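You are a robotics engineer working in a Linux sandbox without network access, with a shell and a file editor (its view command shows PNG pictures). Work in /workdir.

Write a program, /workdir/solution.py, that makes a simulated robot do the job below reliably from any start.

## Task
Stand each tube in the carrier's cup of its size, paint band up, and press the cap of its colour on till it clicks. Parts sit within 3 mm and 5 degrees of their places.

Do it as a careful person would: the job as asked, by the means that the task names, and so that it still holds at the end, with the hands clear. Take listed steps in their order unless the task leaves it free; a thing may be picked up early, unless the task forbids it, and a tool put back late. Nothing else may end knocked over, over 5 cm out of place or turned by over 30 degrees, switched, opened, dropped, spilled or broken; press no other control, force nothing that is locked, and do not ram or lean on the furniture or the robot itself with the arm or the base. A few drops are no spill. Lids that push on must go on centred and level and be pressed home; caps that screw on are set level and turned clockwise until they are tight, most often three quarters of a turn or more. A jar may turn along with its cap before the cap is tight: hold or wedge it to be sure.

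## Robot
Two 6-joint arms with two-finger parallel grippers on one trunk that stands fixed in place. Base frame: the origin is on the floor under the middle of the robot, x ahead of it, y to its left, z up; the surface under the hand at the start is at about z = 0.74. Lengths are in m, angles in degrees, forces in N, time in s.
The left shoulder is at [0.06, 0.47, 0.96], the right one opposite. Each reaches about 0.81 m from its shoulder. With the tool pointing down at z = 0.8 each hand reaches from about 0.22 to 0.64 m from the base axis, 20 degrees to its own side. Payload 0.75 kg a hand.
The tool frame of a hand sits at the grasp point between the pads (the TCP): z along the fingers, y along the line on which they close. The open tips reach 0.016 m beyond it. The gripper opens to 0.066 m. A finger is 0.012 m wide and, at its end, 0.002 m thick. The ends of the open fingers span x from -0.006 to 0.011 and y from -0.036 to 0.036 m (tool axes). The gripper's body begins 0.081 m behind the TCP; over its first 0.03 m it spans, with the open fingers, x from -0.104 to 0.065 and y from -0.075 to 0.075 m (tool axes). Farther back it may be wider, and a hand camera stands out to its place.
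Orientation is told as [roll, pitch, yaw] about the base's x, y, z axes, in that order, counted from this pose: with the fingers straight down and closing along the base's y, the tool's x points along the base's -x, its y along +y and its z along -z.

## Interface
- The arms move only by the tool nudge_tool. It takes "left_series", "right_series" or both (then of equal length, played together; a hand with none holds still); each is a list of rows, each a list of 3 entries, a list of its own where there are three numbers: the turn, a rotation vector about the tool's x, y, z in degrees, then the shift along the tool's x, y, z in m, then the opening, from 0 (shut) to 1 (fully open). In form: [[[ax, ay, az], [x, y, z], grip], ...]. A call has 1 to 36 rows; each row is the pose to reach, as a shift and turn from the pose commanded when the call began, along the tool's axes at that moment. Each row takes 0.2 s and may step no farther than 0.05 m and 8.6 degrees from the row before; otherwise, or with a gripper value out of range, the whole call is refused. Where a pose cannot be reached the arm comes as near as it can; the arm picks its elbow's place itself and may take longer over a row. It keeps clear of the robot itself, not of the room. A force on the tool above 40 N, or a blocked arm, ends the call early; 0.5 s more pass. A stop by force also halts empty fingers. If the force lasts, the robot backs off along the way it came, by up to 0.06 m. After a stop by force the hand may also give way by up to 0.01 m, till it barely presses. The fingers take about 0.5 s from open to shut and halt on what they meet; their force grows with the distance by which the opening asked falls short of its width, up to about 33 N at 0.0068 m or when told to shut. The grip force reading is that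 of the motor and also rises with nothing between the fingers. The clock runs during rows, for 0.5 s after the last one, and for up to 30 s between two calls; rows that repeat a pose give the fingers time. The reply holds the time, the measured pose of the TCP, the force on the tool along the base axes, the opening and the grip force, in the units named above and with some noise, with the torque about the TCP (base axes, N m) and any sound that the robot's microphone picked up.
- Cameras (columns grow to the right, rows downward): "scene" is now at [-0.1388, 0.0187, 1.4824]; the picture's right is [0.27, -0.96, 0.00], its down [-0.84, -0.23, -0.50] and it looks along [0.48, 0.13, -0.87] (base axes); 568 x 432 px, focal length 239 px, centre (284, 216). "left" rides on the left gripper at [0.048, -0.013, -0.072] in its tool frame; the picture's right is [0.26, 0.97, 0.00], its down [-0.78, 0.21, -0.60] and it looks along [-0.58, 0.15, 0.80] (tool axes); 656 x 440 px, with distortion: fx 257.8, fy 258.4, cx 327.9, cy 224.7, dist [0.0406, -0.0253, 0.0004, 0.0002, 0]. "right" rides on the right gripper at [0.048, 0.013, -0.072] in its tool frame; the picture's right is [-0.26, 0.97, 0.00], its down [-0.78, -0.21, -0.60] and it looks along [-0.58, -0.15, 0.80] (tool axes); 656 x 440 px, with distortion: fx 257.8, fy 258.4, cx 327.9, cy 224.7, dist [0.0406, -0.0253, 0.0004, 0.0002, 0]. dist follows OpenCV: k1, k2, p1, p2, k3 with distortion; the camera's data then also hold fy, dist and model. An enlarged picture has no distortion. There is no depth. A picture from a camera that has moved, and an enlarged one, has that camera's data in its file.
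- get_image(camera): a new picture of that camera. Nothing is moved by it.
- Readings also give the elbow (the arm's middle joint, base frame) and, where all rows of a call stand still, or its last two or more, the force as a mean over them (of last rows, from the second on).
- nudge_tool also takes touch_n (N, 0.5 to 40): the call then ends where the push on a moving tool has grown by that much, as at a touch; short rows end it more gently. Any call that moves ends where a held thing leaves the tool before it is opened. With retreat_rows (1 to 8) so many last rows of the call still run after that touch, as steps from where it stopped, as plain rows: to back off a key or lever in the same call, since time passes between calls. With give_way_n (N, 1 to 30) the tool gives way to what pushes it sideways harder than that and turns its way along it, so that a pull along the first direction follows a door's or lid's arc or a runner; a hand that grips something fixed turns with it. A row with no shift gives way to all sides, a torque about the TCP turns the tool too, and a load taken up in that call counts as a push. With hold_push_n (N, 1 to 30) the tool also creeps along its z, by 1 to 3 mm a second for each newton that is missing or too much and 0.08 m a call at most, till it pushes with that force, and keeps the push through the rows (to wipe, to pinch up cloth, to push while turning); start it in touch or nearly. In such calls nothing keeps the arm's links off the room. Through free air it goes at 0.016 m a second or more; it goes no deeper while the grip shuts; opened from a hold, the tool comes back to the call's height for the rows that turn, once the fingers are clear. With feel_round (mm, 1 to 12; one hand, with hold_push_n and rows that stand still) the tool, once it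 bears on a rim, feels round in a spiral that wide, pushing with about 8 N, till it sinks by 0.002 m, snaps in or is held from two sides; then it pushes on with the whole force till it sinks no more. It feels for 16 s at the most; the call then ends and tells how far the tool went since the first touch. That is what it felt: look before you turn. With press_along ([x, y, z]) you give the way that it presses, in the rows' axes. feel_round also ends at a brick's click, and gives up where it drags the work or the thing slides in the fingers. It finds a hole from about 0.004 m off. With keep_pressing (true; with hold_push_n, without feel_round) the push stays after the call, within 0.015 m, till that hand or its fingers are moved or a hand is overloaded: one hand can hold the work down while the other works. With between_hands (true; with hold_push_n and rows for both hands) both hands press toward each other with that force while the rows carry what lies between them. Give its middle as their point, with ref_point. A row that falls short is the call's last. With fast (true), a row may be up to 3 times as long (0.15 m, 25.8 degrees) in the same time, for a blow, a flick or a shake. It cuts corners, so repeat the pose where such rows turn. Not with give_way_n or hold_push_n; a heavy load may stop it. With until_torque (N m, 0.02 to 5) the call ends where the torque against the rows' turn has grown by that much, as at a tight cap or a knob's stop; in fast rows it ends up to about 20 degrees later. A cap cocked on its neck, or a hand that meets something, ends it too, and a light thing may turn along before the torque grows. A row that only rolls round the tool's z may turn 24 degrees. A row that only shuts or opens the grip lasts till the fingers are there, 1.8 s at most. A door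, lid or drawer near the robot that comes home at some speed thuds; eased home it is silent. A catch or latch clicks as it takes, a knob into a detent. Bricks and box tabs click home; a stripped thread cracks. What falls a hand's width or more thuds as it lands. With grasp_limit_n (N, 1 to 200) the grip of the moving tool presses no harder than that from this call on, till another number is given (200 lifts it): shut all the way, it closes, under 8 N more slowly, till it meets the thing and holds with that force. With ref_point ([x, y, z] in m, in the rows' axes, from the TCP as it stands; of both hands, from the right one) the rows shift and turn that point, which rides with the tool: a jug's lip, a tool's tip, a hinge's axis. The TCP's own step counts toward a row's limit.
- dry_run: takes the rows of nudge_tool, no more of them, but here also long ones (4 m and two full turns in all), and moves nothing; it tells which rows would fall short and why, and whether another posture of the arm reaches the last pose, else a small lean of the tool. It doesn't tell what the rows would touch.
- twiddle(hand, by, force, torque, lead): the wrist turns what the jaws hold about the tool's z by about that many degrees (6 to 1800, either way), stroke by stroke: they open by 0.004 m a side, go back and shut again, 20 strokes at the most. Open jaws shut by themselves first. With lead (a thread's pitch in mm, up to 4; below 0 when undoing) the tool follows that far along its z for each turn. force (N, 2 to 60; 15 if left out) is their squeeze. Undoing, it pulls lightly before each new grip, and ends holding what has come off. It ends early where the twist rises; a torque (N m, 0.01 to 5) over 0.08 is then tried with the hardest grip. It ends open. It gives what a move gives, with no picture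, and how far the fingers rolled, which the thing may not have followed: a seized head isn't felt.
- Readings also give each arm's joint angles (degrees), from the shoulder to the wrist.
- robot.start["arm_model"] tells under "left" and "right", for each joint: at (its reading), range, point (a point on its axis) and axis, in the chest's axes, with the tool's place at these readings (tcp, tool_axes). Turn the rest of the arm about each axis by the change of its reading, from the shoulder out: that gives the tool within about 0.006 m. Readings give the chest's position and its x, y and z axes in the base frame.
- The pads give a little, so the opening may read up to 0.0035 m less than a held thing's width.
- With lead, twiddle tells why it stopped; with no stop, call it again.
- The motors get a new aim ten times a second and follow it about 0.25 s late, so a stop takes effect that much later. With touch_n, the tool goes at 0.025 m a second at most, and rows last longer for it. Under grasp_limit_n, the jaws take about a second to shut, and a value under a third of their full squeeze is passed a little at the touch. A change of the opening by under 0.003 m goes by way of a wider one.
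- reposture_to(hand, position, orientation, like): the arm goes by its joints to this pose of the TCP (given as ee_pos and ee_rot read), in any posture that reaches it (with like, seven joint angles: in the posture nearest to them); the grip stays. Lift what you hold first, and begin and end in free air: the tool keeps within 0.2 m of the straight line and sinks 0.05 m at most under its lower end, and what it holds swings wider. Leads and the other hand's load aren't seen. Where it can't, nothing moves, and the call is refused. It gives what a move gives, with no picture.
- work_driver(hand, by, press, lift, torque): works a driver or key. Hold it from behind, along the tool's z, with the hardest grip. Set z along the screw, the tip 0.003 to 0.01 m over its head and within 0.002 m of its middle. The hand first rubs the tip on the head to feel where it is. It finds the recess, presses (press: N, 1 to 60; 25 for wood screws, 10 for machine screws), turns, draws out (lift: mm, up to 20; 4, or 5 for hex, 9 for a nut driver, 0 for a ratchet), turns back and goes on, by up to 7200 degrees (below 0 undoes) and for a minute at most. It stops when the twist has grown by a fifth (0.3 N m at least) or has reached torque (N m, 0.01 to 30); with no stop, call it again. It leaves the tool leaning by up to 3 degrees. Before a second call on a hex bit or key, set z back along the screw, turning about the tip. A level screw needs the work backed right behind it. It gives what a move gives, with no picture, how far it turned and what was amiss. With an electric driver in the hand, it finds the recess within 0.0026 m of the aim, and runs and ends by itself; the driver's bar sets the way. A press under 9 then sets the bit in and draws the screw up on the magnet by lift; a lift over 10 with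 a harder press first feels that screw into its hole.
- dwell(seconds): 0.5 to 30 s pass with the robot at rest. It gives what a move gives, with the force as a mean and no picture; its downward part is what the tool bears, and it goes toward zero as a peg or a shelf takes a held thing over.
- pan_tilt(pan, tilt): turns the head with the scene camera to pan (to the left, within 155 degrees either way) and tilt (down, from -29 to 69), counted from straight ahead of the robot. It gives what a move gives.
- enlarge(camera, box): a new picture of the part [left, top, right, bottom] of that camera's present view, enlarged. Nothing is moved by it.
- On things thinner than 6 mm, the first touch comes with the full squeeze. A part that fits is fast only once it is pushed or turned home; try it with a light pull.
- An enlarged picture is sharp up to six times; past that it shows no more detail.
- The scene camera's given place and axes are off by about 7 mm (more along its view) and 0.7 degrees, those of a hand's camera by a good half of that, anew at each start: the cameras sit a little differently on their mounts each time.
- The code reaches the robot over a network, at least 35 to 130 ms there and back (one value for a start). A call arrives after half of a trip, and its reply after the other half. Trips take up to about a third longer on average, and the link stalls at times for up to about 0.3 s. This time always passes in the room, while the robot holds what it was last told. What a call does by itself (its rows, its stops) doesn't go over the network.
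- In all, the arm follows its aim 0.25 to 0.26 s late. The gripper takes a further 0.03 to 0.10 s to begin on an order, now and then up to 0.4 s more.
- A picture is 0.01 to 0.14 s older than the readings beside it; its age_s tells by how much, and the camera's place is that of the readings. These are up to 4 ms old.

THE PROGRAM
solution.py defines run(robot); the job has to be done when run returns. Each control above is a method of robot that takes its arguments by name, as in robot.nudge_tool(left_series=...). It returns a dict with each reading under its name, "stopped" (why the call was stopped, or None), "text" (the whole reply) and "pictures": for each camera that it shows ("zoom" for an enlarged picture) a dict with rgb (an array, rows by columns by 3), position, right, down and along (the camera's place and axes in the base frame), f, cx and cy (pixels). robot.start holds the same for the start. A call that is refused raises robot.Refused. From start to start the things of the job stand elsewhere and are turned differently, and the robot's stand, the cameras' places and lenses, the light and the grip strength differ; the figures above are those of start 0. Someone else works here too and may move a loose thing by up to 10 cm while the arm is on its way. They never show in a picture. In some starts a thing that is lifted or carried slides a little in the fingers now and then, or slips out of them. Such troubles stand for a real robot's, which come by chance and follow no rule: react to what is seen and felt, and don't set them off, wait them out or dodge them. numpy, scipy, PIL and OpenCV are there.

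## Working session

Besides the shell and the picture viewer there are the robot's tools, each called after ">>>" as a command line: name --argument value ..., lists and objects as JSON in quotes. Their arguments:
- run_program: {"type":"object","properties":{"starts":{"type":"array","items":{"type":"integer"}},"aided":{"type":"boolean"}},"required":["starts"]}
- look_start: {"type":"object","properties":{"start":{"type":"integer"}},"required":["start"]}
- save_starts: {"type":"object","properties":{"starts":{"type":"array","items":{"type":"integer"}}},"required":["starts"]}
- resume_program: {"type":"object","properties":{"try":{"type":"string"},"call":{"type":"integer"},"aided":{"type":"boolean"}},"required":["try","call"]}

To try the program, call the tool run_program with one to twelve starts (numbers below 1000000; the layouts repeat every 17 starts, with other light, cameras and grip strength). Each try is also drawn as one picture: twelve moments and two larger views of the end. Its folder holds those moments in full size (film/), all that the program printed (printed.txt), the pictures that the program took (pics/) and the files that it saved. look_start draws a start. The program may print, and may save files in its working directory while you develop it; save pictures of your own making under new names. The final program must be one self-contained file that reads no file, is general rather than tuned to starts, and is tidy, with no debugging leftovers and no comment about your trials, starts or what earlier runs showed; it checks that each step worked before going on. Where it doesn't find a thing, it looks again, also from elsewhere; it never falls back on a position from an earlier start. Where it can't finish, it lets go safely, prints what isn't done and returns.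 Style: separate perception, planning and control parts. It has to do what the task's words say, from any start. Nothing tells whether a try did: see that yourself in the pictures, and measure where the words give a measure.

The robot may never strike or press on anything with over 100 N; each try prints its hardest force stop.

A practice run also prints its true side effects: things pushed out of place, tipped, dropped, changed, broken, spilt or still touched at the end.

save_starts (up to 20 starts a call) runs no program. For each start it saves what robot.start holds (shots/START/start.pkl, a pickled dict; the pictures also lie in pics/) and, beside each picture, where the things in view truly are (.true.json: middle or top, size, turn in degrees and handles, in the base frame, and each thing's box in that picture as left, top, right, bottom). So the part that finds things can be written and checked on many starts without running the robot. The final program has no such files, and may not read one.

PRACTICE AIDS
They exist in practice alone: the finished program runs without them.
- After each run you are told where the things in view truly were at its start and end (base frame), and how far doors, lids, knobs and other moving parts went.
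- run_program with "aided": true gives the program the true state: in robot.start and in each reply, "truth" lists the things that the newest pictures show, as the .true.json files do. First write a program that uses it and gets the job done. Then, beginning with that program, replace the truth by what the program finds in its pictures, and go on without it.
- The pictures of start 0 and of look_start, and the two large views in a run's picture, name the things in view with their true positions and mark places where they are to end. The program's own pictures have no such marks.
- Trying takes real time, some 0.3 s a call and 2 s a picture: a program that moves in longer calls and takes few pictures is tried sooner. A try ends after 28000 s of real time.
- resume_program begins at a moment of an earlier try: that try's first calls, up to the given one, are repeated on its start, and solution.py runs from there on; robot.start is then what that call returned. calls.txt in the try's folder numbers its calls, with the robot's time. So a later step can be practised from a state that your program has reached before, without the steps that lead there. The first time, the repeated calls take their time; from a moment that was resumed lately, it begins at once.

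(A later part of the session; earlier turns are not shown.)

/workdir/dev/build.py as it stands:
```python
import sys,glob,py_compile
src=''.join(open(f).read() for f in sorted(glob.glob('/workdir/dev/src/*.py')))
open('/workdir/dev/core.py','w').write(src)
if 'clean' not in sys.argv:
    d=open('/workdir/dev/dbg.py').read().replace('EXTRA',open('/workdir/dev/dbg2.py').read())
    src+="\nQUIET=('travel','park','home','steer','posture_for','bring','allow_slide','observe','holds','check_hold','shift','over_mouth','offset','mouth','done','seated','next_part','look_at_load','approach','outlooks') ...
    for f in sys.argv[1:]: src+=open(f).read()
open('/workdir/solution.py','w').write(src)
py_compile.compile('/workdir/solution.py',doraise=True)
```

>>> run_program --starts '[18,19,20,21,22,23,24,25,26]' --aided true

```text
start 18: the program ran to its end; ended at 21 s after 27 calls; force stops 0; side effects: none; picture: runs/018_start18/film.png
truly, at the start (base frame, m): tube carrier middle [0.524, 0.045, 0.763], turned 9.0 degrees; yellow banded tube middle [0.49, 0.392, 0.766], turned -90.0 degrees; red banded tube middle [0.49, 0.264, 0.77], turned -90.0 degrees; blue banded tube middle [0.49, 0.456, 0.773], turned -90.0 degrees; green banded tube middle [0.49, 0.328, 0.777], turned -90.0 degrees; end cap middle [0.513, -0.096, 0.75], turned -36.0 degrees; end cap middle [0.433, -0.069, 0.75], turned -14.0 degrees; end cap middle [0.423, -0.214, 0.75], turned 63.0 degrees; end cap middle [0.39, -0.149, 0.75], turned -85.0 degrees
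truly, at the end (base frame, m): tube carrier middle [0.524, 0.045, 0.763], turned 9.0 degrees; yellow banded tube middle [0.49, 0.392, 0.766], turned -90.0 degrees; red banded tube middle [0.49, 0.264, 0.77], turned -90.0 degrees; blue banded tube middle [0.49, 0.456, 0.773], turned -90.0 degrees; green banded tube middle [0.49, 0.328, 0.777], turned -90.0 degrees; end cap middle [0.513, -0.096, 0.75], turned -36.0 degrees; end cap middle [0.433, -0.069, 0.75], turned -14.0 degrees; end cap middle [0.423, -0.214, 0.75], turned 63.0 degrees; end cap middle [0.39, -0.149, 0.75], turned -85.0 degrees

start 19: the program ran to its end; ended at 22 s after 27 calls; force stops 0; side effects: none; picture: runs/018_start19/film.png
truly, at the start (base frame, m): tube carrier middle [0.548, 0.013, 0.763], turned -176.0 degrees; yellow banded tube middle [0.34, 0.342, 0.766], turned -90.0 degrees; red banded tube middle [0.34, 0.214, 0.77], turned -90.0 degrees; blue banded tube middle [0.34, 0.406, 0.773], turned -90.0 degrees; green banded tube middle [0.34, 0.278, 0.777], turned -90.0 degrees; end cap middle [0.345, -0.178, 0.75], turned 99.0 degrees; end cap middle [0.342, -0.117, 0.75], turned -44.0 degrees; end cap middle [0.29, -0.419, 0.75], turned 140.0 degrees; end cap middle [0.363, -0.292, 0.75], turned 124.0 degrees
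truly, at the end (base frame, m): tube carrier middle [0.548, 0.013, 0.763], turned -176.0 degrees; yellow banded tube middle [0.34, 0.342, 0.766], turned -90.0 degrees; red banded tube middle [0.34, 0.214, 0.77], turned -90.0 degrees; blue banded tube middle [0.34, 0.406, 0.773], turned -90.0 degrees; green banded tube middle [0.34, 0.278, 0.777], turned -90.0 degrees; end cap middle [0.345, -0.178, 0.75], turned 99.0 degrees; end cap middle [0.342, -0.117, 0.75], turned -44.0 degrees; end cap middle [0.29, -0.419, 0.75], turned 140.0 degrees; end cap middle [0.363, -0.292, 0.75], turned 124.0 degrees

start 20: the program ran to its end; ended at 23 s after 27 calls; force stops 0; side effects: none; picture: runs/018_start20/film.png
truly, at the start (base frame, m): tube carrier middle [0.534, -0.013, 0.763], turned -177.0 degrees; yellow banded tube middle [0.39, 0.342, 0.766], turned -90.0 degrees; red banded tube middle [0.39, 0.214, 0.77], turned -90.0 degrees; blue banded tube middle [0.39, 0.406, 0.773], turned -90.0 degrees; green banded tube middle [0.39, 0.278, 0.777], turned -90.0 degrees; end cap middle [0.365, -0.272, 0.75], turned 3.0 degrees; end cap middle [0.325, 0.089, 0.75], turned 157.0 degrees; end cap middle [0.438, -0.216, 0.75], turned 90.0 degrees; end cap middle [0.468, -0.288, 0.75], turned -145.0 degrees
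truly, at the end (base frame, m): tube carrier middle [0.534, -0.013, 0.763], turned -177.0 degrees; yellow banded tube middle [0.39, 0.342, 0.766], turned -90.0 degrees; red banded tube middle [0.39, 0.214, 0.77], turned -90.0 degrees; blue banded tube middle [0.39, 0.406, 0.773], turned -90.0 degrees; green banded tube middle [0.39, 0.278, 0.777], turned -90.0 degrees; end cap middle [0.365, -0.272, 0.75], turned 3.0 degrees; end cap middle [0.325, 0.089, 0.75], turned 157.0 degrees; end cap middle [0.438, -0.216, 0.75], turned 90.0 degrees; end cap middle [0.468, -0.288, 0.75], turned -145.0 degrees

start 21: the program ran to its end; ended at 22 s after 30 calls; force stops 0; side effects: none; picture: runs/018_start21/film.png
truly, at the start (base frame, m): tube carrier middle [0.634, -0.173, 0.763], turned 30.0 degrees; yellow banded tube middle [0.44, 0.292, 0.766], turned -90.0 degrees; red banded tube middle [0.44, 0.164, 0.77], turned -90.0 degrees; blue banded tube middle [0.44, 0.356, 0.773], turned -90.0 degrees; green banded tube middle [0.44, 0.228, 0.777], turned -90.0 degrees; end cap middle [0.685, -0.387, 0.75], turned -52.0 degrees; end cap middle [0.305, -0.207, 0.75], turned 16.0 degrees; end cap middle [0.503, -0.446, 0.75], turned 113.0 degrees; end cap middle [0.366, -0.061, 0.75], turned -9.0 degrees
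truly, at the end (base frame, m): tube carrier middle [0.634, -0.173, 0.763], turned 30.0 degrees; yellow banded tube middle [0.44, 0.292, 0.766], turned -90.0 degrees; red banded tube middle [0.44, 0.164, 0.77], turned -90.0 degrees; blue banded tube middle [0.44, 0.356, 0.773], turned -90.0 degrees; green banded tube middle [0.44, 0.228, 0.777], turned -90.0 degrees; end cap middle [0.685, -0.387, 0.75], turned -52.0 degrees; end cap middle [0.305, -0.207, 0.75], turned 16.0 degrees; end cap middle [0.503, -0.446, 0.75], turned 113.0 degrees; end cap middle [0.366, -0.061, 0.75], turned -9.0 degrees

start 22: the program ran to its end; ended at 22 s after 27 calls; force stops 0; side effects: none; picture: runs/018_start22/film.png
truly, at the start (base frame, m): tube carrier middle [0.502, 0.022, 0.763], turned -31.0 degrees; yellow banded tube middle [0.34, 0.392, 0.766], turned -90.0 degrees; red banded tube middle [0.34, 0.264, 0.77], turned -90.0 degrees; blue banded tube middle [0.34, 0.456, 0.773], turned -90.0 degrees; green banded tube middle [0.34, 0.328, 0.777], turned -90.0 degrees; end cap middle [0.453, -0.182, 0.75], turned -70.0 degrees; end cap middle [0.279, -0.194, 0.75], turned -157.0 degrees; end cap middle [0.268, -0.126, 0.75], turned 115.0 degrees; end cap middle [0.304, -0.036, 0.75], turned -22.0 degrees
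truly, at the end (base frame, m): tube carrier middle [0.502, 0.022, 0.763], turned -31.0 degrees; yellow banded tube middle [0.34, 0.392, 0.766], turned -90.0 degrees; red banded tube middle [0.34, 0.264, 0.77], turned -90.0 degrees; blue banded tube middle [0.34, 0.456, 0.773], turned -90.0 degrees; green banded tube middle [0.34, 0.328, 0.777], turned -90.0 degrees; end cap middle [0.453, -0.182, 0.75], turned -70.0 degrees; end cap middle [0.279, -0.194, 0.75], turned -157.0 degrees; end cap middle [0.268, -0.126, 0.75], turned 115.0 degrees; end cap middle [0.304, -0.036, 0.75], turned -22.0 degrees

start 23: the program ran to its end; ended at 26 s after 37 calls; force stops 0; side effects: none; picture: runs/018_start23/film.png
truly, at the start (base frame, m): tube carrier middle [0.414, 0.067, 0.763], turned -35.0 degrees; yellow banded tube middle [0.39, 0.342, 0.766], turned -90.0 degrees; red banded tube middle [0.39, 0.214, 0.77], turned -90.0 degrees; blue banded tube middle [0.39, 0.406, 0.773], turned -90.0 degrees; green banded tube middle [0.39, 0.278, 0.777], turned -90.0 degrees; end cap middle [0.271, -0.179, 0.75], turned 100.0 degrees; end cap middle [0.346, -0.147, 0.75], turned -27.0 degrees; end cap middle [0.428, -0.382, 0.75], turned 158.0 degrees; end cap middle [0.329, -0.306, 0.75], turned -39.0 degrees
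truly, at the end (base frame, m): tube carrier middle [0.414, 0.067, 0.763], turned -35.0 degrees; yellow banded tube middle [0.39, 0.342, 0.766], turned -90.0 degrees; red banded tube middle [0.39, 0.214, 0.77], turned -90.0 degrees; blue banded tube middle [0.39, 0.406, 0.773], turned -90.0 degrees; green banded tube middle [0.39, 0.278, 0.777], turned -90.0 degrees; end cap middle [0.271, -0.179, 0.75], turned 100.0 degrees; end cap middle [0.346, -0.147, 0.75], turned -27.0 degrees; end cap middle [0.428, -0.382, 0.75], turned 158.0 degrees; end cap middle [0.329, -0.306, 0.75], turned -39.0 degrees

start 24: the program ran to its end; ended at 23 s after 33 calls; force stops 0; side effects: none; picture: runs/018_start24/film.png
truly, at the start (base frame, m): tube carrier middle [0.496, -0.014, 0.763], turned 178.0 degrees; yellow banded tube middle [0.39, 0.292, 0.766], turned -90.0 degrees; red banded tube middle [0.39, 0.164, 0.77], turned -90.0 degrees; blue banded tube middle [0.39, 0.356, 0.773], turned -90.0 degrees; green banded tube middle [0.39, 0.228, 0.777], turned -90.0 degrees; end cap middle [0.509, -0.113, 0.75], turned -153.0 degrees; end cap middle [0.463, -0.196, 0.75], turned 102.0 degrees; end cap middle [0.458, -0.294, 0.75], turned 28.0 degrees; end cap middle [0.571, -0.219, 0.75], turned -45.0 degrees
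truly, at the end (base frame, m): tube carrier middle [0.496, -0.014, 0.763], turned 178.0 degrees; yellow banded tube middle [0.39, 0.292, 0.766], turned -90.0 degrees; red banded tube middle [0.39, 0.164, 0.77], turned -90.0 degrees; blue banded tube middle [0.39, 0.356, 0.773], turned -90.0 degrees; green banded tube middle [0.39, 0.228, 0.777], turned -90.0 degrees; end cap middle [0.509, -0.113, 0.75], turned -153.0 degrees; end cap middle [0.463, -0.196, 0.75], turned 102.0 degrees; end cap middle [0.458, -0.294, 0.75], turned 28.0 degrees; end cap middle [0.571, -0.219, 0.75], turned -45.0 degrees

start 25: the program ran to its end; ended at 24 s after 30 calls; force stops 0; side effects: none; picture: runs/018_start25/film.png
truly, at the start (base frame, m): tube carrier middle [0.566, 0.005, 0.763], turned 157.0 degrees; yellow banded tube middle [0.39, 0.342, 0.766], turned -90.0 degrees; red banded tube middle [0.39, 0.214, 0.77], turned -90.0 degrees; blue banded tube middle [0.39, 0.406, 0.773], turned -90.0 degrees; green banded tube middle [0.39, 0.278, 0.777], turned -90.0 degrees; end cap middle [0.494, -0.139, 0.75], turned -143.0 degrees; end cap middle [0.271, -0.12, 0.75], turned -142.0 degrees; end cap middle [0.371, -0.087, 0.75], turned 62.0 degrees; end cap middle [0.313, 0.025, 0.75], turned 60.0 degrees
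truly, at the end (base frame, m): tube carrier middle [0.566, 0.005, 0.763], turned 157.0 degrees; yellow banded tube middle [0.39, 0.342, 0.766], turned -90.0 degrees; red banded tube middle [0.39, 0.214, 0.77], turned -90.0 degrees; blue banded tube middle [0.39, 0.406, 0.773], turned -90.0 degrees; green banded tube middle [0.39, 0.278, 0.777], turned -90.0 degrees; end cap middle [0.494, -0.139, 0.75], turned -143.0 degrees; end cap middle [0.271, -0.12, 0.75], turned -142.0 degrees; end cap middle [0.371, -0.087, 0.75], turned 62.0 degrees; end cap middle [0.313, 0.025, 0.75], turned 60.0 degrees

start 26: the program ran to its end; ended at 21 s after 23 calls; force stops 0; side effects: none; picture: runs/018_start26/film.png
truly, at the start (base frame, m): tube carrier middle [0.51, -0.03, 0.763], turned -111.0 degrees; yellow banded tube middle [0.39, 0.342, 0.766], turned -90.0 degrees; red banded tube middle [0.39, 0.214, 0.77], turned -90.0 degrees; blue banded tube middle [0.39, 0.406, 0.773], turned -90.0 degrees; green banded tube middle [0.39, 0.278, 0.777], turned -90.0 degrees; end cap middle [0.646, -0.181, 0.75], turned 48.0 degrees; end cap middle [0.314, -0.206, 0.75], turned -135.0 degrees; end cap middle [0.45, -0.289, 0.75], turned -3.0 degrees; end cap middle [0.309, -0.029, 0.75], turned -15.0 degrees
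truly, at the end (base frame, m): tube carrier middle [0.51, -0.03, 0.763], turned -111.0 degrees; yellow banded tube middle [0.39, 0.342, 0.766], turned -90.0 degrees; red banded tube middle [0.39, 0.214, 0.77], turned -90.0 degrees; blue banded tube middle [0.39, 0.406, 0.773], turned -90.0 degrees; green banded tube middle [0.39, 0.278, 0.777], turned -90.0 degrees; end cap middle [0.646, -0.181, 0.75], turned 48.0 degrees; end cap middle [0.314, -0.206, 0.75], turned -135.0 degrees; end cap middle [0.45, -0.289, 0.75], turned -3.0 degrees; end cap middle [0.309, -0.029, 0.75], turned -15.0 degrees
```

```bash
cd /workdir/runs; for d in 018_*; do echo $d $(tail -5 $d/out.txt | grep ^end) $(grep -c False $d/out.txt) minshare $(grep -oE "share [0-9.]+" $d/out.txt | sort | head -1); grep FINAL $d/out.txt | sed 's/FINAL//; s/ tilt.*//; s/ err//' | tr -s ' ' | tr '\n' ' '; echo; done
```

```text
018_start18 end 27 calls 35 s 0 minshare share 0.80
 carrier [13.24 5.95 -0.01]  yellow tube [13.65 9.88 -2.42]  red tube [13.67 8.02 -2.35]  blue tube [13.01 10.48 -1.94]  green tube [13.45 8.77 -2.19]  yellow cap [12.79 4.9 0.31]  red cap [12.16 4.73 0.32]  blue cap [12.62 3.87 0.3 ]  green cap [11.76 4.42 0.31] 
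018_start19 end 27 calls 41 s 0 minshare share 0.74
 carrier [-5.98 -6.61 0.1 ]  yellow tube [-5.35 -5.28 -1.48]  red tube [-4.87 -5.23 -3.28]  blue tube [-3.44 -3.71 -4.09]  green tube [-5.16 -5.13 -2.83]  yellow cap [-7.91 -6.51 0.29]  red cap [-7.86 -6.24 0.29]  blue cap [-8.84 -6.72 0.29]  green cap [-8.83 -6.38 0.29] 
018_start20 end 27 calls 39 s 0 minshare share 0.83
 carrier [-1.02 2.47 0.09]  yellow tube [-2.96 3.46 -1.58]  red tube [-1.71 3.28 -3.02]  blue tube [-0.76 5.56 -4.96]  green tube [-0.91 4.39 -4.64]  yellow cap [-1.37 1.01 0.3 ]  red cap [-3.91 1.76 0.3 ]  blue cap [-1.61 1.54 0.3 ]  green cap [-1.24 1.22 0.3 ] 
018_start21 end 30 calls 39 s 0 minshare share 0.76
 carrier [-3.51 -6.53 0.05]  yellow tube [ 0.32 -2.75 -1.49]  red tube [ 0.73 -3.27 -3.38]  blue tube [ 3.53 -0.7 -4.68]  green tube [ 0.45 -2.88 -2.66]  yellow cap [-4.39 -8.93 0.31]  red cap [-5.7 -4.77 0.3 ]  blue cap [-6.49 -7.61 0.3 ]  green cap [-4.6 -4.17 0.31] 
018_start22 end 27 calls 36 s 0 minshare share 0.77
 carrier [2.15 4.84 0.05]  yellow tube [ 1.1 6.61 -1.07]  red tube [ 0.23 4.99 -0.41]  blue tube [ 2.25 8.38 -2.71]  green tube [ 0.94 5.98 -1.46]  yellow cap [1.35 3.76 0.3 ]  red cap [0.07 4.02 0.3 ]  blue cap [0.12 3.22 0.3 ]  green cap [0.42 3.68 0.3 ] 
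018_start23 end 37 calls 44 s 0 minshare share 0.83
 carrier [19.79 -3.12 0.04]  yellow tube [25.5 0.02 -1.69]  red tube [23.18 -1.47 -1.66]  blue tube [27.24 1.21 -2.5 ]  green tube [23.59 -1.11 -1.1 ]  yellow cap [15.12 -2.28 0.29]  red cap [16.39 -3.02 0.3 ]  blue cap [12.69 -4.78 0.3 ]  green cap [13.84 -3.06 0.3 ] 
018_start24 end 33 calls 40 s 0 minshare share 0.80
 carrier [-2.1 -0.48 0.07]  yellow tube [ 1.83 2.5 -2.68]  red tube [ 1.2 1.64 -3.48]  blue tube [ 3.17 3.66 -3.95]  green tube [ 2.15 2.34 -3.97]  yellow cap [-3.01 -0.86 0.32]  red cap [-3.89 -0.89 0.3 ]  blue cap [-4.56 -1.47 0.3 ]  green cap [-2.81 -1.66 0.3 ] 
018_start25 end 30 calls 34 s 0 minshare share 0.79
 carrier [-3.64 4.74 0.05]  yellow tube [-1.37 8.26 -1.12]  red tube [-1.84 7.2 -2.27]  blue tube [ 0.69 10.13 -3.11]  green tube [-1.29 7.81 -2.4 ]  yellow cap [-5.86 4.97 0.3 ]  red cap [-6.84 6.32 0.3 ]  blue cap [-6.24 5.73 0.3 ]  green cap [-4.99 6.16 0.3 ] 
018_start26 end 23 calls 37 s 0 minshare share 0.84
 carrier [-5.65 5.67 0.04]  yellow tube [-5.37 7.92 -0.13]  red tube [-4.63 7.29 -1.97]  blue tube [-3.22 9.86 -2.52]  green tube [-4.5 7.99 -2.12]  yellow cap [-5.18 4.8 0.31]  red cap [-7.96 5.04 0.3 ]  blue cap [-7.51 4.68 0.3 ]  green cap [-7.47 5.85 0.3 ] 
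```

```bash
cd /workdir/dev; python3 build.py; cat > sh.sh <<'E'
#!/bin/bash
# summary of a run's trace
grep -vE "^     [0-9]+ (left|right|scene) .* found n|  step |=> offset|\] (grasp|mate|take_places|back_off|let_go|advance|deliver|fetch|survey|press|pick|enter) |carrier seen 0.[01]|carrier hidden|mount \[| off \[" /workdir/runs/$1/out.txt | cut -c1-${2:-150}
E
chmod +x sh.sh
```

```text
(no output)
```

>>> run_program --starts '[27,28]' --aided true

```text
start 27: the program crashed; ended at 569 s after 668 calls; force stops 0; side effects: ship cap yellow is still touched; picture: runs/019_start27/film.png
truly, at the start (base frame, m): tube carrier middle [0.593, 0.089, 0.763], turned -123.0 degrees; yellow banded tube middle [0.39, 0.392, 0.766], turned -90.0 degrees; red banded tube middle [0.39, 0.264, 0.77], turned -90.0 degrees; blue banded tube middle [0.39, 0.456, 0.773], turned -90.0 degrees; green banded tube middle [0.39, 0.328, 0.777], turned -90.0 degrees; end cap middle [0.537, -0.099, 0.75], turned 8.0 degrees; end cap middle [0.594, -0.122, 0.75], turned 144.0 degrees; end cap middle [0.302, -0.261, 0.75], turned -74.0 degrees; end cap middle [0.424, -0.139, 0.75], turned -101.0 degrees
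truly, at the end (base frame, m): tube carrier middle [0.593, 0.089, 0.763], turned -123.0 degrees; yellow banded tube middle [0.654, 0.174, 0.813], turned 57.0 degrees; red banded tube middle [0.39, 0.264, 0.77], turned -90.0 degrees; blue banded tube middle [0.39, 0.456, 0.773], turned -90.0 degrees; green banded tube middle [0.39, 0.328, 0.777], turned -90.0 degrees; end cap middle [0.6, 0.149, 0.852], turned 14.0 degrees; end cap middle [0.594, -0.122, 0.75], turned 144.0 degrees; end cap middle [0.302, -0.261, 0.75], turned -74.0 degrees; end cap middle [0.424, -0.139, 0.75], turned -101.0 degrees; bench bin middle [0.795, 0.51, 0.77], turned -87.0 degrees
Setback: the yellow cap won't go home
Setback: the yellow cap isn't seen where it was
Setback: the yellow cap isn't seen where it was
Setback: the yellow cap isn't seen where it was
Setback: the yellow cap isn't seen where it was
Setback: the yellow cap isn't seen where it was
Setback: the yellow cap isn't seen where it was
Setback: the yellow cap isn't seen where it was
too many setbacks (practice limit)

start 28: the program ran to its end; ended at 873 s after 942 calls; force stops 0; side effects: none; picture: runs/019_start28/film.png
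truly, at the start (base frame, m): tube carrier middle [0.643, -0.16, 0.763], turned -179.0 degrees; yellow banded tube middle [0.44, 0.392, 0.766], turned -90.0 degrees; red banded tube middle [0.44, 0.264, 0.77], turned -90.0 degrees; blue banded tube middle [0.44, 0.456, 0.773], turned -90.0 degrees; green banded tube middle [0.44, 0.328, 0.777], turned -90.0 degrees; end cap middle [0.484, -0.032, 0.75], turned -176.0 degrees; end cap middle [0.479, -0.32, 0.75], turned -9.0 degrees; end cap middle [0.321, -0.075, 0.75], turned -63.0 degrees; end cap middle [0.301, -0.254, 0.75], turned 77.0 degrees
truly, at the end (base frame, m): tube carrier middle [0.648, -0.167, 0.763], turned -176.0 degrees; yellow banded tube middle [0.753, -0.166, 0.813], turned -34.0 degrees; red banded tube middle [0.688, -0.17, 0.813], turned 149.0 degrees; blue banded tube middle [0.618, -0.176, 0.813], turned 141.0 degrees; green banded tube middle [0.544, -0.182, 0.813], turned 144.0 degrees; end cap middle [0.753, -0.166, 0.871], turned 134.0 degrees; end cap middle [0.688, -0.17, 0.871], turned -135.0 degrees; end cap middle [0.618, -0.176, 0.871], turned 121.0 degrees; end cap middle [0.544, -0.182, 0.871], turned -80.0 degrees
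All tubes stand and all caps clicked.
```

```bash
cd /workdir/dev; ./sh.sh 019_start27 | head -90; echo; grep -E "=> offset|hover|enter" ../runs/019_start27/out.txt | cut -c1-190 | head -60
```

```text
0 [0s cpu 0] work
0 [0s cpu 0] take_stock
0 [0s cpu 0] survey
   search carrier True [582.53  78.27 740.02] err [-15.5   -7.46   0.02] tilt 0/0.1
   search yellow tube True [380.05 386.85 763.8 ] err [-9.95 -5.15 -2.2 ] tilt 90/90.0
   search red tube True [379.98 258.63 766.83] err [-10.02  -5.37  -3.17] tilt 90/90.2
   search blue tube True [383.52 452.54 769.5 ] err [-6.48 -3.46 -3.5 ] tilt 90/89.7
   search green tube True [381.66 322.76 774.49] err [-8.34 -5.24 -2.51] tilt 90/89.5
   search yellow cap True [ 519.61 -108.58  750.31] err [-17.39  -9.58   0.31] tilt 0/0.0
   search red cap True [ 574.56 -131.24  750.32] err [-19.44  -9.24   0.32] tilt 0/0.0
   search blue cap True [ 279.56 -266.27  750.29] err [-22.44  -5.27   0.29] tilt 0/0.0
   search green cap True [ 403.92 -146.33  750.3 ] err [-20.08  -7.33   0.3 ] tilt 0/0.0
25 [26s cpu 10] calibrate left
      poor 54 left red cap seen 0.34 share 0.36 surprise 0.1
      poor 54 left red cap seen 0.34 share 0.36 surprise 0.1
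     54 left red cap missing WIDE n 22 share 0.36 sur 0.1 innov [-0.16 -0.52 -0.11] err [-15.34 -11.81   0.15] tilt 0/0.0
63 [48s cpu 12] calibrate right
      poor 71 right red tube seen 0.11 share 0.35 surprise 0.9
     71 right red tube hidden n 23 share 0.35 sur 0.9 innov [-0.77 -0.74  0.95] err [-7.33 -4.29  0.23] tilt 90/90.3
101 [72s cpu 13] note_rack
126 [93s cpu 17] stand yellow tube 
145 [110s cpu 17] hover left yellow tube 
207 [166s cpu 28] set_down yellow cap 
250 [201s cpu 29] press_on yellow cap 
264 [213s cpu 30] hover left yellow cap 
284 [228s cpu 30] hover left yellow cap 
304 [245s cpu 31] hover left yellow cap 
334 [274s cpu 32] hover left yellow cap 
356 [298s cpu 32] hover left yellow cap 
      poor 373 right yellow tube seen 0.53 share 0.14 surprise 0.7
     373 right yellow tube found WIDE n 114 share 0.93 sur 1.7 innov [ 1.53 -0.55 -0.37] err [-1.31 -2.69 -0.58] tilt 2/3.9
      poor 377 left yellow tube seen 0.62 share 0.29 surprise 0.7
     377 left yellow tube found WIDE n 116 share 0.85 sur 2.4 innov [-3.48  0.57 -1.97] err [-2.04 -2.76 -2.05] tilt 0/1.9
379 [324s cpu 33] note yellow cap the yellow cap won't go home
379 [324s cpu 33] take_stock
379 [324s cpu 33] survey
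395 [344s cpu 36] press_on yellow cap 
      poor 405 right yellow cap seen 0.60 share 0.49 surprise 2.2
      poor 405 right yellow cap seen 1.00 share 0.48 surprise 3.3
     405 right yellow cap missing WIDE n 58 share 0.48 sur 3.3 innov [  6.26  -8.78 -24.14] err [-2.44 -0.69  2.05] tilt 4/2.2
406 [365s cpu 36] hover left yellow cap 
      poor 411 right yellow cap seen 0.66 share 0.50 surprise 1.5
      poor 411 right yellow cap seen 0.78 share 0.49 surprise 1.8
     411 right yellow cap missing WIDE n 45 share 0.49 sur 1.8 innov [  8.16 -10.5   -3.4 ] err [-1.83 -0.73  2.03] tilt 3/1.1
      poor 419 right yellow cap seen 0.66 share 0.53 surprise 1.6
     419 right yellow cap found WIDE n 41 share 0.56 sur 1.7 innov [  8.   -10.53   2.46] err [  5.45 -11.48   3.95] tilt 3/0.6
      poor 423 left yellow cap seen 0.43 share 0.08 surprise 0.8
     423 left yellow cap found WIDE n 36 share 0.89 sur 1.6 innov [-7.09  9.82 -2.56] err [-1.83 -1.07  1.13] tilt 3/0.4
      poor 424 right yellow cap seen 0.62 share 0.44 surprise 0.4
      poor 424 right yellow cap seen 1.00 share 0.36 surprise 3.5
     424 right yellow cap missing WIDE n 58 share 0.36 sur 3.5 innov [ 15.94 -20.59   7.02] err [-1.84 -1.06  1.13] tilt 3/0.4
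      poor 429 right yellow cap seen 0.64 share 0.51 surprise 2.2
      poor 429 right yellow cap seen 1.00 share 0.45 surprise 4.2
     429 right yellow cap missing WIDE n 58 share 0.45 sur 4.2 innov [ 16.36 -21.58 -20.01] err [-1.36 -0.34  1.46] tilt 4/1.0
430 [392s cpu 37] hover left yellow cap 
      poor 435 right yellow cap seen 0.66 share 0.47 surprise 1.6
     435 right yellow cap found WIDE n 46 share 0.59 sur 1.9 innov [  8.19 -11.05  -6.04] err [  6.46 -12.39  -4.62] tilt 3/1.2
      poor 441 left yellow cap seen 0.66 share 0.45 surprise 2.6
     441 left yellow cap found WIDE n 37 share 0.89 sur 1.9 innov [-8.05 11.36  6.19] err [-1.78 -1.41  0.87] tilt 3/0.5
      poor 442 right yellow cap seen 0.66 share 0.53 surprise 0.5
      poor 442 right yellow cap seen 1.00 share 0.22 surprise 3.8
     442 right yellow cap missing WIDE n 58 share 0.22 sur 3.8 innov [ 18.52 -23.89   0.04] err [-1.79 -1.39  0.87] tilt 3/0.5
      poor 448 right yellow cap seen 0.66 share 0.50 surprise 1.1
     448 right yellow cap found WIDE n 43 share 0.59 sur 1.9 innov [  8.33 -11.09   5.77] err [  6.21 -11.44   7.11] tilt 4/3.3
      poor 453 right yellow cap seen 0.60 share 0.26 surprise 2.7
      poor 453 right yellow cap seen 0.84 share 0.51 surprise 2.8
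     453 right yellow cap missing WIDE n 49 share 0.51 sur 2.8 innov [ -1.28   0.8  -22.99] err [  6.63 -12.02   7.  ] tilt 4/2.9
454 [418s cpu 38] note yellow cap the yellow cap isn't seen where it was
454 [418s cpu 38] take_stock
454 [418s cpu 38] survey
471 [437s cpu 41] press_on yellow cap 
      poor 482 right yellow cap seen 0.62 share 0.31 surprise 3.5
     482 right yellow cap found WIDE n 58 share 0.57 sur 3.3 innov [26.36 -2.5  -8.16] err [36.56 -5.99  2.34] tilt 1/1.0
483 [456s cpu 42] hover left yellow cap 
      poor 487 left yellow cap seen 0.47 share 0.11 surprise 0.2
      poor 487 left yellow cap seen 0.67 share 0.33 surprise 5.1
     487 left yellow cap missing WIDE n 36 share 0.33 sur 5.1 innov [-14.21   4.93  34.92] err [36.02 -5.3   0.58] tilt 2/1.2
      poor 488 right yellow cap seen 1.00 share 0.14 surprise 1.0
      poor 488 right yellow cap seen 0.88 share 0.51 surprise 4.4
     488 right yellow cap missing WIDE n 51 share 0.51 sur 4.4 innov [31.99 -2.13 11.21] err [36.11 -5.33  0.53] tilt 2/1.2
489 [463s cpu 42] note yellow cap the yellow cap isn't seen where it was
489 [463s cpu 42] take_stock
491 [465s cpu 42] survey
509 [486s cpu 45] press_on yellow cap 
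      poor 518 left yellow cap seen 0.55 share 0.22 surprise 2.5
      poor 518 left yellow cap seen 0.82 share 0.53 surprise 4.1
     518 left yellow cap missing WIDE n 47 share 0.53 sur 4.1 innov [-11.15  13.47 -15.7 ] err [ 30.91 -23.95   1.34] tilt 2/1.0
      poor 519 right yellow cap seen 0.71 share 0.32 surprise 1.5
      poor 519 right yellow cap seen 0.71 share 0.29 surprise 0.6
     519 right yellow cap missing WIDE n 41 share 0.29 sur 0.6 innov [ 4.97 -1.65  0.77] err [ 30.9  -23.95   1.35] tilt 2/1.0

   => offset [ 2.04 -0.4  35.02] sd [0.28 0.49 0.41] lean 0.2 local [19.23  0.12  2.77] slant 89.6 F [-2.0, 0.8, 1.0] w 18.2
145 [110s cpu 17] hover left yellow tube 
   => offset [-0.56  0.74 11.95] sd [0.22 0.36 0.31] lean 0.4 local [19.12  0.17  2.81] slant 89.7 F [-3.5, 2.8, 0.1] w 18.2
   => offset [0.35 0.01 4.86] sd [0.19 0.31 0.27] lean 0.4 local [19.15  0.14  2.95] slant 89.7 F [-3.5, 1.4, 1.8] w 18.2
157 [120s cpu 18] enter left yellow tube 
   => offset [ 0.66  0.58 -6.94] sd [0.18 0.31 0.27] lean 0.1 local [19.06  0.1   2.89] slant 89.8 F [-1.9, -0.5, 0.8] w 18.2
   => offset [ -0.09  -0.51 -35.1 ] sd [0.17 0.22 0.23] lean 0.2 local [20.01  0.03  2.38] slant 89.9 F [-2.8, 1.9, 2.1] w 18.2
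   => offset [ 0.7  -0.12 34.61] sd [0.73 0.65 0.83] lean 0.4 local [ 3.64 -0.05 10.99] slant 28.3 F [9.4, -4.8, 0.3] w 25.1
264 [213s cpu 30] hover left yellow cap 
   => offset [-0.15 -0.66 12.2 ] sd [0.6  0.52 0.68] lean 0.3 local [ 3.9  -0.12 11.16] slant 27.8 F [0.3, 1.0, 1.2] w 25.1
   => offset [ 2.59 -0.91  5.22] sd [0.55 0.47 0.62] lean 0.7 local [ 3.94 -0.19 11.18] slant 27.3 F [-8.7, 4.3, -0.5] w 25.1
   => offset [ 2.55 -1.28 32.17] sd [0.63 0.54 0.67] lean 0.6 local [ 3.88 -0.21 11.19] slant 28.2 F [0.7, -1.2, -1.7] w 25.1
284 [228s cpu 30] hover left yellow cap 
   => offset [-0.2   0.45 11.07] sd [0.56 0.47 0.61] lean 0.3 local [ 4.23 -0.25 11.37] slant 27.5 F [1.5, -0.7, 2.1] w 25.1
   => offset [ 0.03 -1.19  3.45] sd [0.55 0.46 0.63] lean 0.8 local [ 3.78 -0.27 11.32] slant 27.5 F [8.5, -5.2, 0.0] w 25.1
   => offset [ 0.13 -1.62 29.78] sd [0.64 0.52 0.67] lean 1.6 local [ 4.   -0.2  10.99] slant 28.8 F [4.2, -1.4, -1.6] w 25.1
304 [245s cpu 31] hover left yellow cap 
   => offset [ 0.68  0.12 13.33] sd [0.55 0.46 0.6 ] lean 0.5 local [ 3.95 -0.25 11.09] slant 27.9 F [0.4, -0.9, 1.5] w 25.1
   => offset [0.6  1.17 5.02] sd [0.53 0.43 0.57] lean 1.4 local [ 4.05 -0.28 11.07] slant 27.8 F [-7.8, 3.2, 0.3] w 25.1
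   => offset [ 0.38 -0.12  4.55] sd [0.51 0.41 0.57] lean 0.8 local [ 3.97 -0.28 11.23] slant 27.4 F [8.8, -4.9, -0.3] w 25.1
323 [262s cpu 31] enter left yellow cap 
   => offset [ 3.04 -0.68  0.73] sd [0.63 0.49 0.62] lean 2.0 local [ 3.74 -0.3  11.52] slant 29.3 F [5.9, -1.6, 11.0] w 25.1
   => offset [ 3.98 -1.86 37.4 ] sd [0.65 0.54 0.65] lean 2.9 local [ 3.67 -0.33 11.08] slant 30.8 F [6.6, -3.5, 0.2] w 25.1
334 [274s cpu 32] hover left yellow cap 
   => offset [-0.64 -0.06 10.08] sd [0.56 0.47 0.59] lean 0.8 local [ 4.09 -0.32 11.34] slant 30.3 F [-0.6, 1.1, 0.7] w 25.1
   => offset [0.27 0.28 5.98] sd [0.54 0.44 0.56] lean 1.2 local [ 3.76 -0.29 10.89] slant 30.2 F [-7.2, 3.7, -0.4] w 25.1
345 [284s cpu 32] enter left yellow cap 
   => offset [ 1.5  -0.53 -0.7 ] sd [0.67 0.53 0.54] lean 5.6 local [ 4.12 -0.28 10.92] slant 35.6 F [3.8, -2.6, 8.0] w 25.1
   => offset [ 2.11 -0.6  33.67] sd [0.68 0.57 0.55] lean 7.1 local [ 4.24 -0.31 10.43] slant 37.4 F [3.7, -3.3, -1.6] w 25.1
356 [298s cpu 32] hover left yellow cap 
   => offset [-1.31 -0.07 11.31] sd [0.59 0.51 0.5 ] lean 2.1 local [ 4.46 -0.36  9.91] slant 37.6 F [0.0, -0.8, 1.8] w 25.1
   => offset [-0.5  -0.15  5.54] sd [0.55 0.46 0.45] lean 0.8 local [ 4.56 -0.37  9.6 ] slant 37.4 F [0.7, 1.1, 1.5] w 25.1
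368 [311s cpu 33] enter left yellow cap 
   => offset [-2.73 -0.    0.11] sd [0.69 0.76 0.56] lean 1.2 local [ 4.72 -0.39  9.5 ] slant 37.9 F [-1.9, 0.1, 5.9] w 25.1
   => offset [ 2.87 -0.53 30.23] sd [0.68 0.59 0.54] lean 0.5 local [ 4.94 -0.49  9.67] slant 37.4 F [0.1, 0.3, -2.0] w 25.1
   => offset [-1.55 -4.86 33.83] sd [0.76 0.66 0.63] lean 2.2 local [ 5.95 -0.43 10.49] slant 38.8 F [-3.7, 0.1, 0.6] w 25.0
406 [365s cpu 36] hover left yellow cap 
   => offset [ 0.34  0.91 11.74] sd [0.62 0.53 0.5 ] lean 1.1 local [ 5.89 -0.43 10.5 ] slant 38.7 F [-0.5, -0.3, 1.3] w 25.0
   => offset [ 8.75 -9.93  7.66] sd [0.8  0.71 0.49] lean 0.6 local [-5.84 -0.39 16.67] slant 38.1 F [5.9, -2.4, -1.7] w 25.0
   => offset [-7.42  8.46  1.83] sd [0.9  0.75 0.62] lean 0.4 local [ 5.19 -0.14 11.49] slant 37.3 F [8.2, -3.4, 0.3] w 25.0
   => offset [-8.08 10.37 28.15] sd [0.73 0.61 0.55] lean 1.0 local [ 5.41 -0.35 11.03] slant 38.4 F [1.0, -0.3, -2.1] w 25.0
430 [392s cpu 37] hover left yellow cap 
   => offset [  7.68 -11.86   8.04] sd [0.8  0.69 0.48] lean 1.2 local [-1.72 -0.56 24.26] slant 38.4 F [0.7, 0.2, 2.4] w 25.0
   => offset [-8.42 11.08  8.54] sd [0.88 0.74 0.63] lean 0.5 local [ 5.48 -0.4  11.  ] slant 37.7 F [-7.5, 2.5, 0.7] w 25.0
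   => offset [  8.24 -10.55   7.78] sd [0.8  0.71 0.48] lean 3.3 local [-9.22 -0.43 14.48] slant 40.4 F [-5.9, 2.5, -0.1] w 25.0
   => offset [24.16 -8.21 26.97] sd [0.46 1.37 0.58] lean 1.0 local [-24.48  -1.08  37.59] slant 39.3 F [-3.3, 2.2, 0.2] w 25.0
483 [456s cpu 42] hover left yellow cap 
   => offset [30.59  2.32 23.73] sd [0.44 1.93 0.68] lean 4.4 local [-44.66  -2.21  67.66] slant 42.3 F [-2.2, 2.5, -0.4] w 25.0
551 [537s cpu 49] hover left yellow cap 
   => offset [-22.04 -12.43  61.91] sd [0.34 0.54 0.32] lean 2.5 local [-47.73  -1.01  34.1 ] slant 43.9 F [-3.9, 3.6, 0.1] w 25.0
648 [640s cpu 59] hover left yellow cap 
   => offset [-0.51 -0.91 23.78] sd [3.6  3.07 0.93] lean 4.1 local [-53.    -0.83  27.03] slant 39.2 F [0.7, -0.3, 0.9] w 25.0
   => offset [ 5.18  2.53 19.98] sd [5.13 4.35 1.16] lean 1.6 local [-66.56  -1.24  18.43] slant 36.0 F [-2.3, 1.8, 1.2] w 25.0
    if self.hover(side, part, watch) and self.enter(side, part, watch):
  File "solution.py", line 1799, in hover
```

```bash
cd /workdir/dev; ./sh.sh 019_start28 | head -120
```

```text
0 [0s cpu 0] work
0 [0s cpu 0] take_stock
0 [0s cpu 0] survey
   search carrier True [ 656.32 -164.05  740.01] err [13.22  1.95  0.01] tilt 0/0.0
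   search yellow tube True [453.92 394.94 763.29] err [13.92  2.94 -2.71] tilt 90/89.9
   search red tube True [455.3  267.19 766.68] err [15.3   3.19 -3.32] tilt 90/90.4
   search blue tube True [456.86 460.92 769.87] err [16.86  4.92 -3.13] tilt 90/89.6
   search green tube True [457.91 332.13 773.69] err [17.91  4.13 -3.31] tilt 90/90.0
   search yellow cap True [496.28 -31.45 750.31] err [12.28  0.55  0.31] tilt 0/0.0
   search red cap True [ 489.05 -320.19  750.3 ] err [10.05 -0.19  0.3 ] tilt 0/0.0
   search blue cap True [332.37 -73.95 750.3 ] err [11.37  1.05  0.3 ] tilt 0/0.0
   search green cap True [ 311.34 -253.4   750.3 ] err [10.34  0.6   0.3 ] tilt 0/0.0
32 [31s cpu 11] calibrate left
69 [54s cpu 13] calibrate right
108 [78s cpu 14] note_rack
133 [99s cpu 17] hand_over left yellow tube 
165 [130s cpu 18] stand yellow tube 
187 [150s cpu 18] hover right yellow tube 
210 [171s cpu 20] hover right yellow tube 
234 [192s cpu 21] hover right yellow tube 
290 [236s cpu 23] press_on yellow cap 
304 [250s cpu 23] hover right yellow cap 
      poor 322 scene yellow tube seen 0.17 share 0.53 surprise 0.4
     322 scene yellow tube hidden n 36 share 0.53 sur 0.4 innov [-0.01  0.07  0.01] err [ 0.29 -6.94  0.19] tilt 1/0.1
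      poor 329 scene yellow tube seen 0.10 share 0.38 surprise 0.2
     329 scene yellow tube hidden n 21 share 0.38 sur 0.2 innov [0.   0.04 0.  ] err [ 0.3  -6.89  0.2 ] tilt 1/0.1
   ## heard 331 snap
363 [315s cpu 25] hand_over left red tube 
391 [358s cpu 25] stand red tube 
      poor 404 left carrier seen 0.70 share 0.45 surprise 1.8
     404 left carrier found WIDE n 364 share 0.97 sur 1.5 innov [ 6.01 -7.3  -0.07] err [ 1.49 -4.06  0.49] tilt 0/0.1
405 [378s cpu 26] hover right red tube 
470 [439s cpu 28] press_on red cap 
485 [459s cpu 28] hover right red cap 
      poor 504 left red tube seen 0.51 share 0.28 surprise 3.4
     504 left red tube found WIDE n 120 share 0.94 sur 1.3 innov [ 1.33 -0.02 -0.93] err [ 1.1  -6.75 -0.45] tilt 1/2.0
      poor 509 left red tube seen 0.76 share 0.69 surprise 5.6
     509 left red tube found WIDE n 178 share 0.89 sur 1.4 innov [-0.07 -1.67 -1.96] err [ 1.55 -6.75 -1.05] tilt 0/1.2
510 [485s cpu 29] hover right red cap 
      poor 534 left red tube seen 0.44 share 0.46 surprise 2.4
     534 left red tube found WIDE n 103 share 0.95 sur 1.1 innov [ 1.   -0.34 -0.53] err [ 0.86 -5.96 -0.27] tilt 1/2.2
   ## heard 536 snap
565 [536s cpu 31] hand_over left blue tube 
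594 [568s cpu 32] stand blue tube 
610 [584s cpu 32] hover right blue tube 
675 [634s cpu 34] press_on blue cap 
691 [649s cpu 34] hover right blue cap 
   ## heard 718 snap
745 [696s cpu 37] hand_over left green tube 
774 [725s cpu 38] stand green tube 
790 [740s cpu 38] hover right green tube 
855 [792s cpu 41] press_on green cap 
873 [809s cpu 42] hover right green cap 
      poor 877 right green cap seen 0.78 share 0.48 surprise 1.5
      poor 877 right green cap seen 0.79 share 0.03 surprise 2.2
     877 right green cap missing WIDE n 65 share 0.03 sur 2.2 innov [15.65 11.   -0.83] err [-0.26 -5.36  0.43] tilt 1/0.2
893 [827s cpu 43] hover right green cap 
   ## heard 919 snap
926 [861s cpu 44] take_stock
926 [861s cpu 44] survey
      poor 939 scene yellow cap seen 1.00 share 0.43 surprise 0.5
     939 scene yellow cap found WIDE n 58 share 0.98 sur 1.2 innov [-0.68  0.14 -2.25] err [ 1.34 -7.09  0.11] tilt 0/0.8
939 [870s cpu 44] finish
end 939 calls 870 s
```

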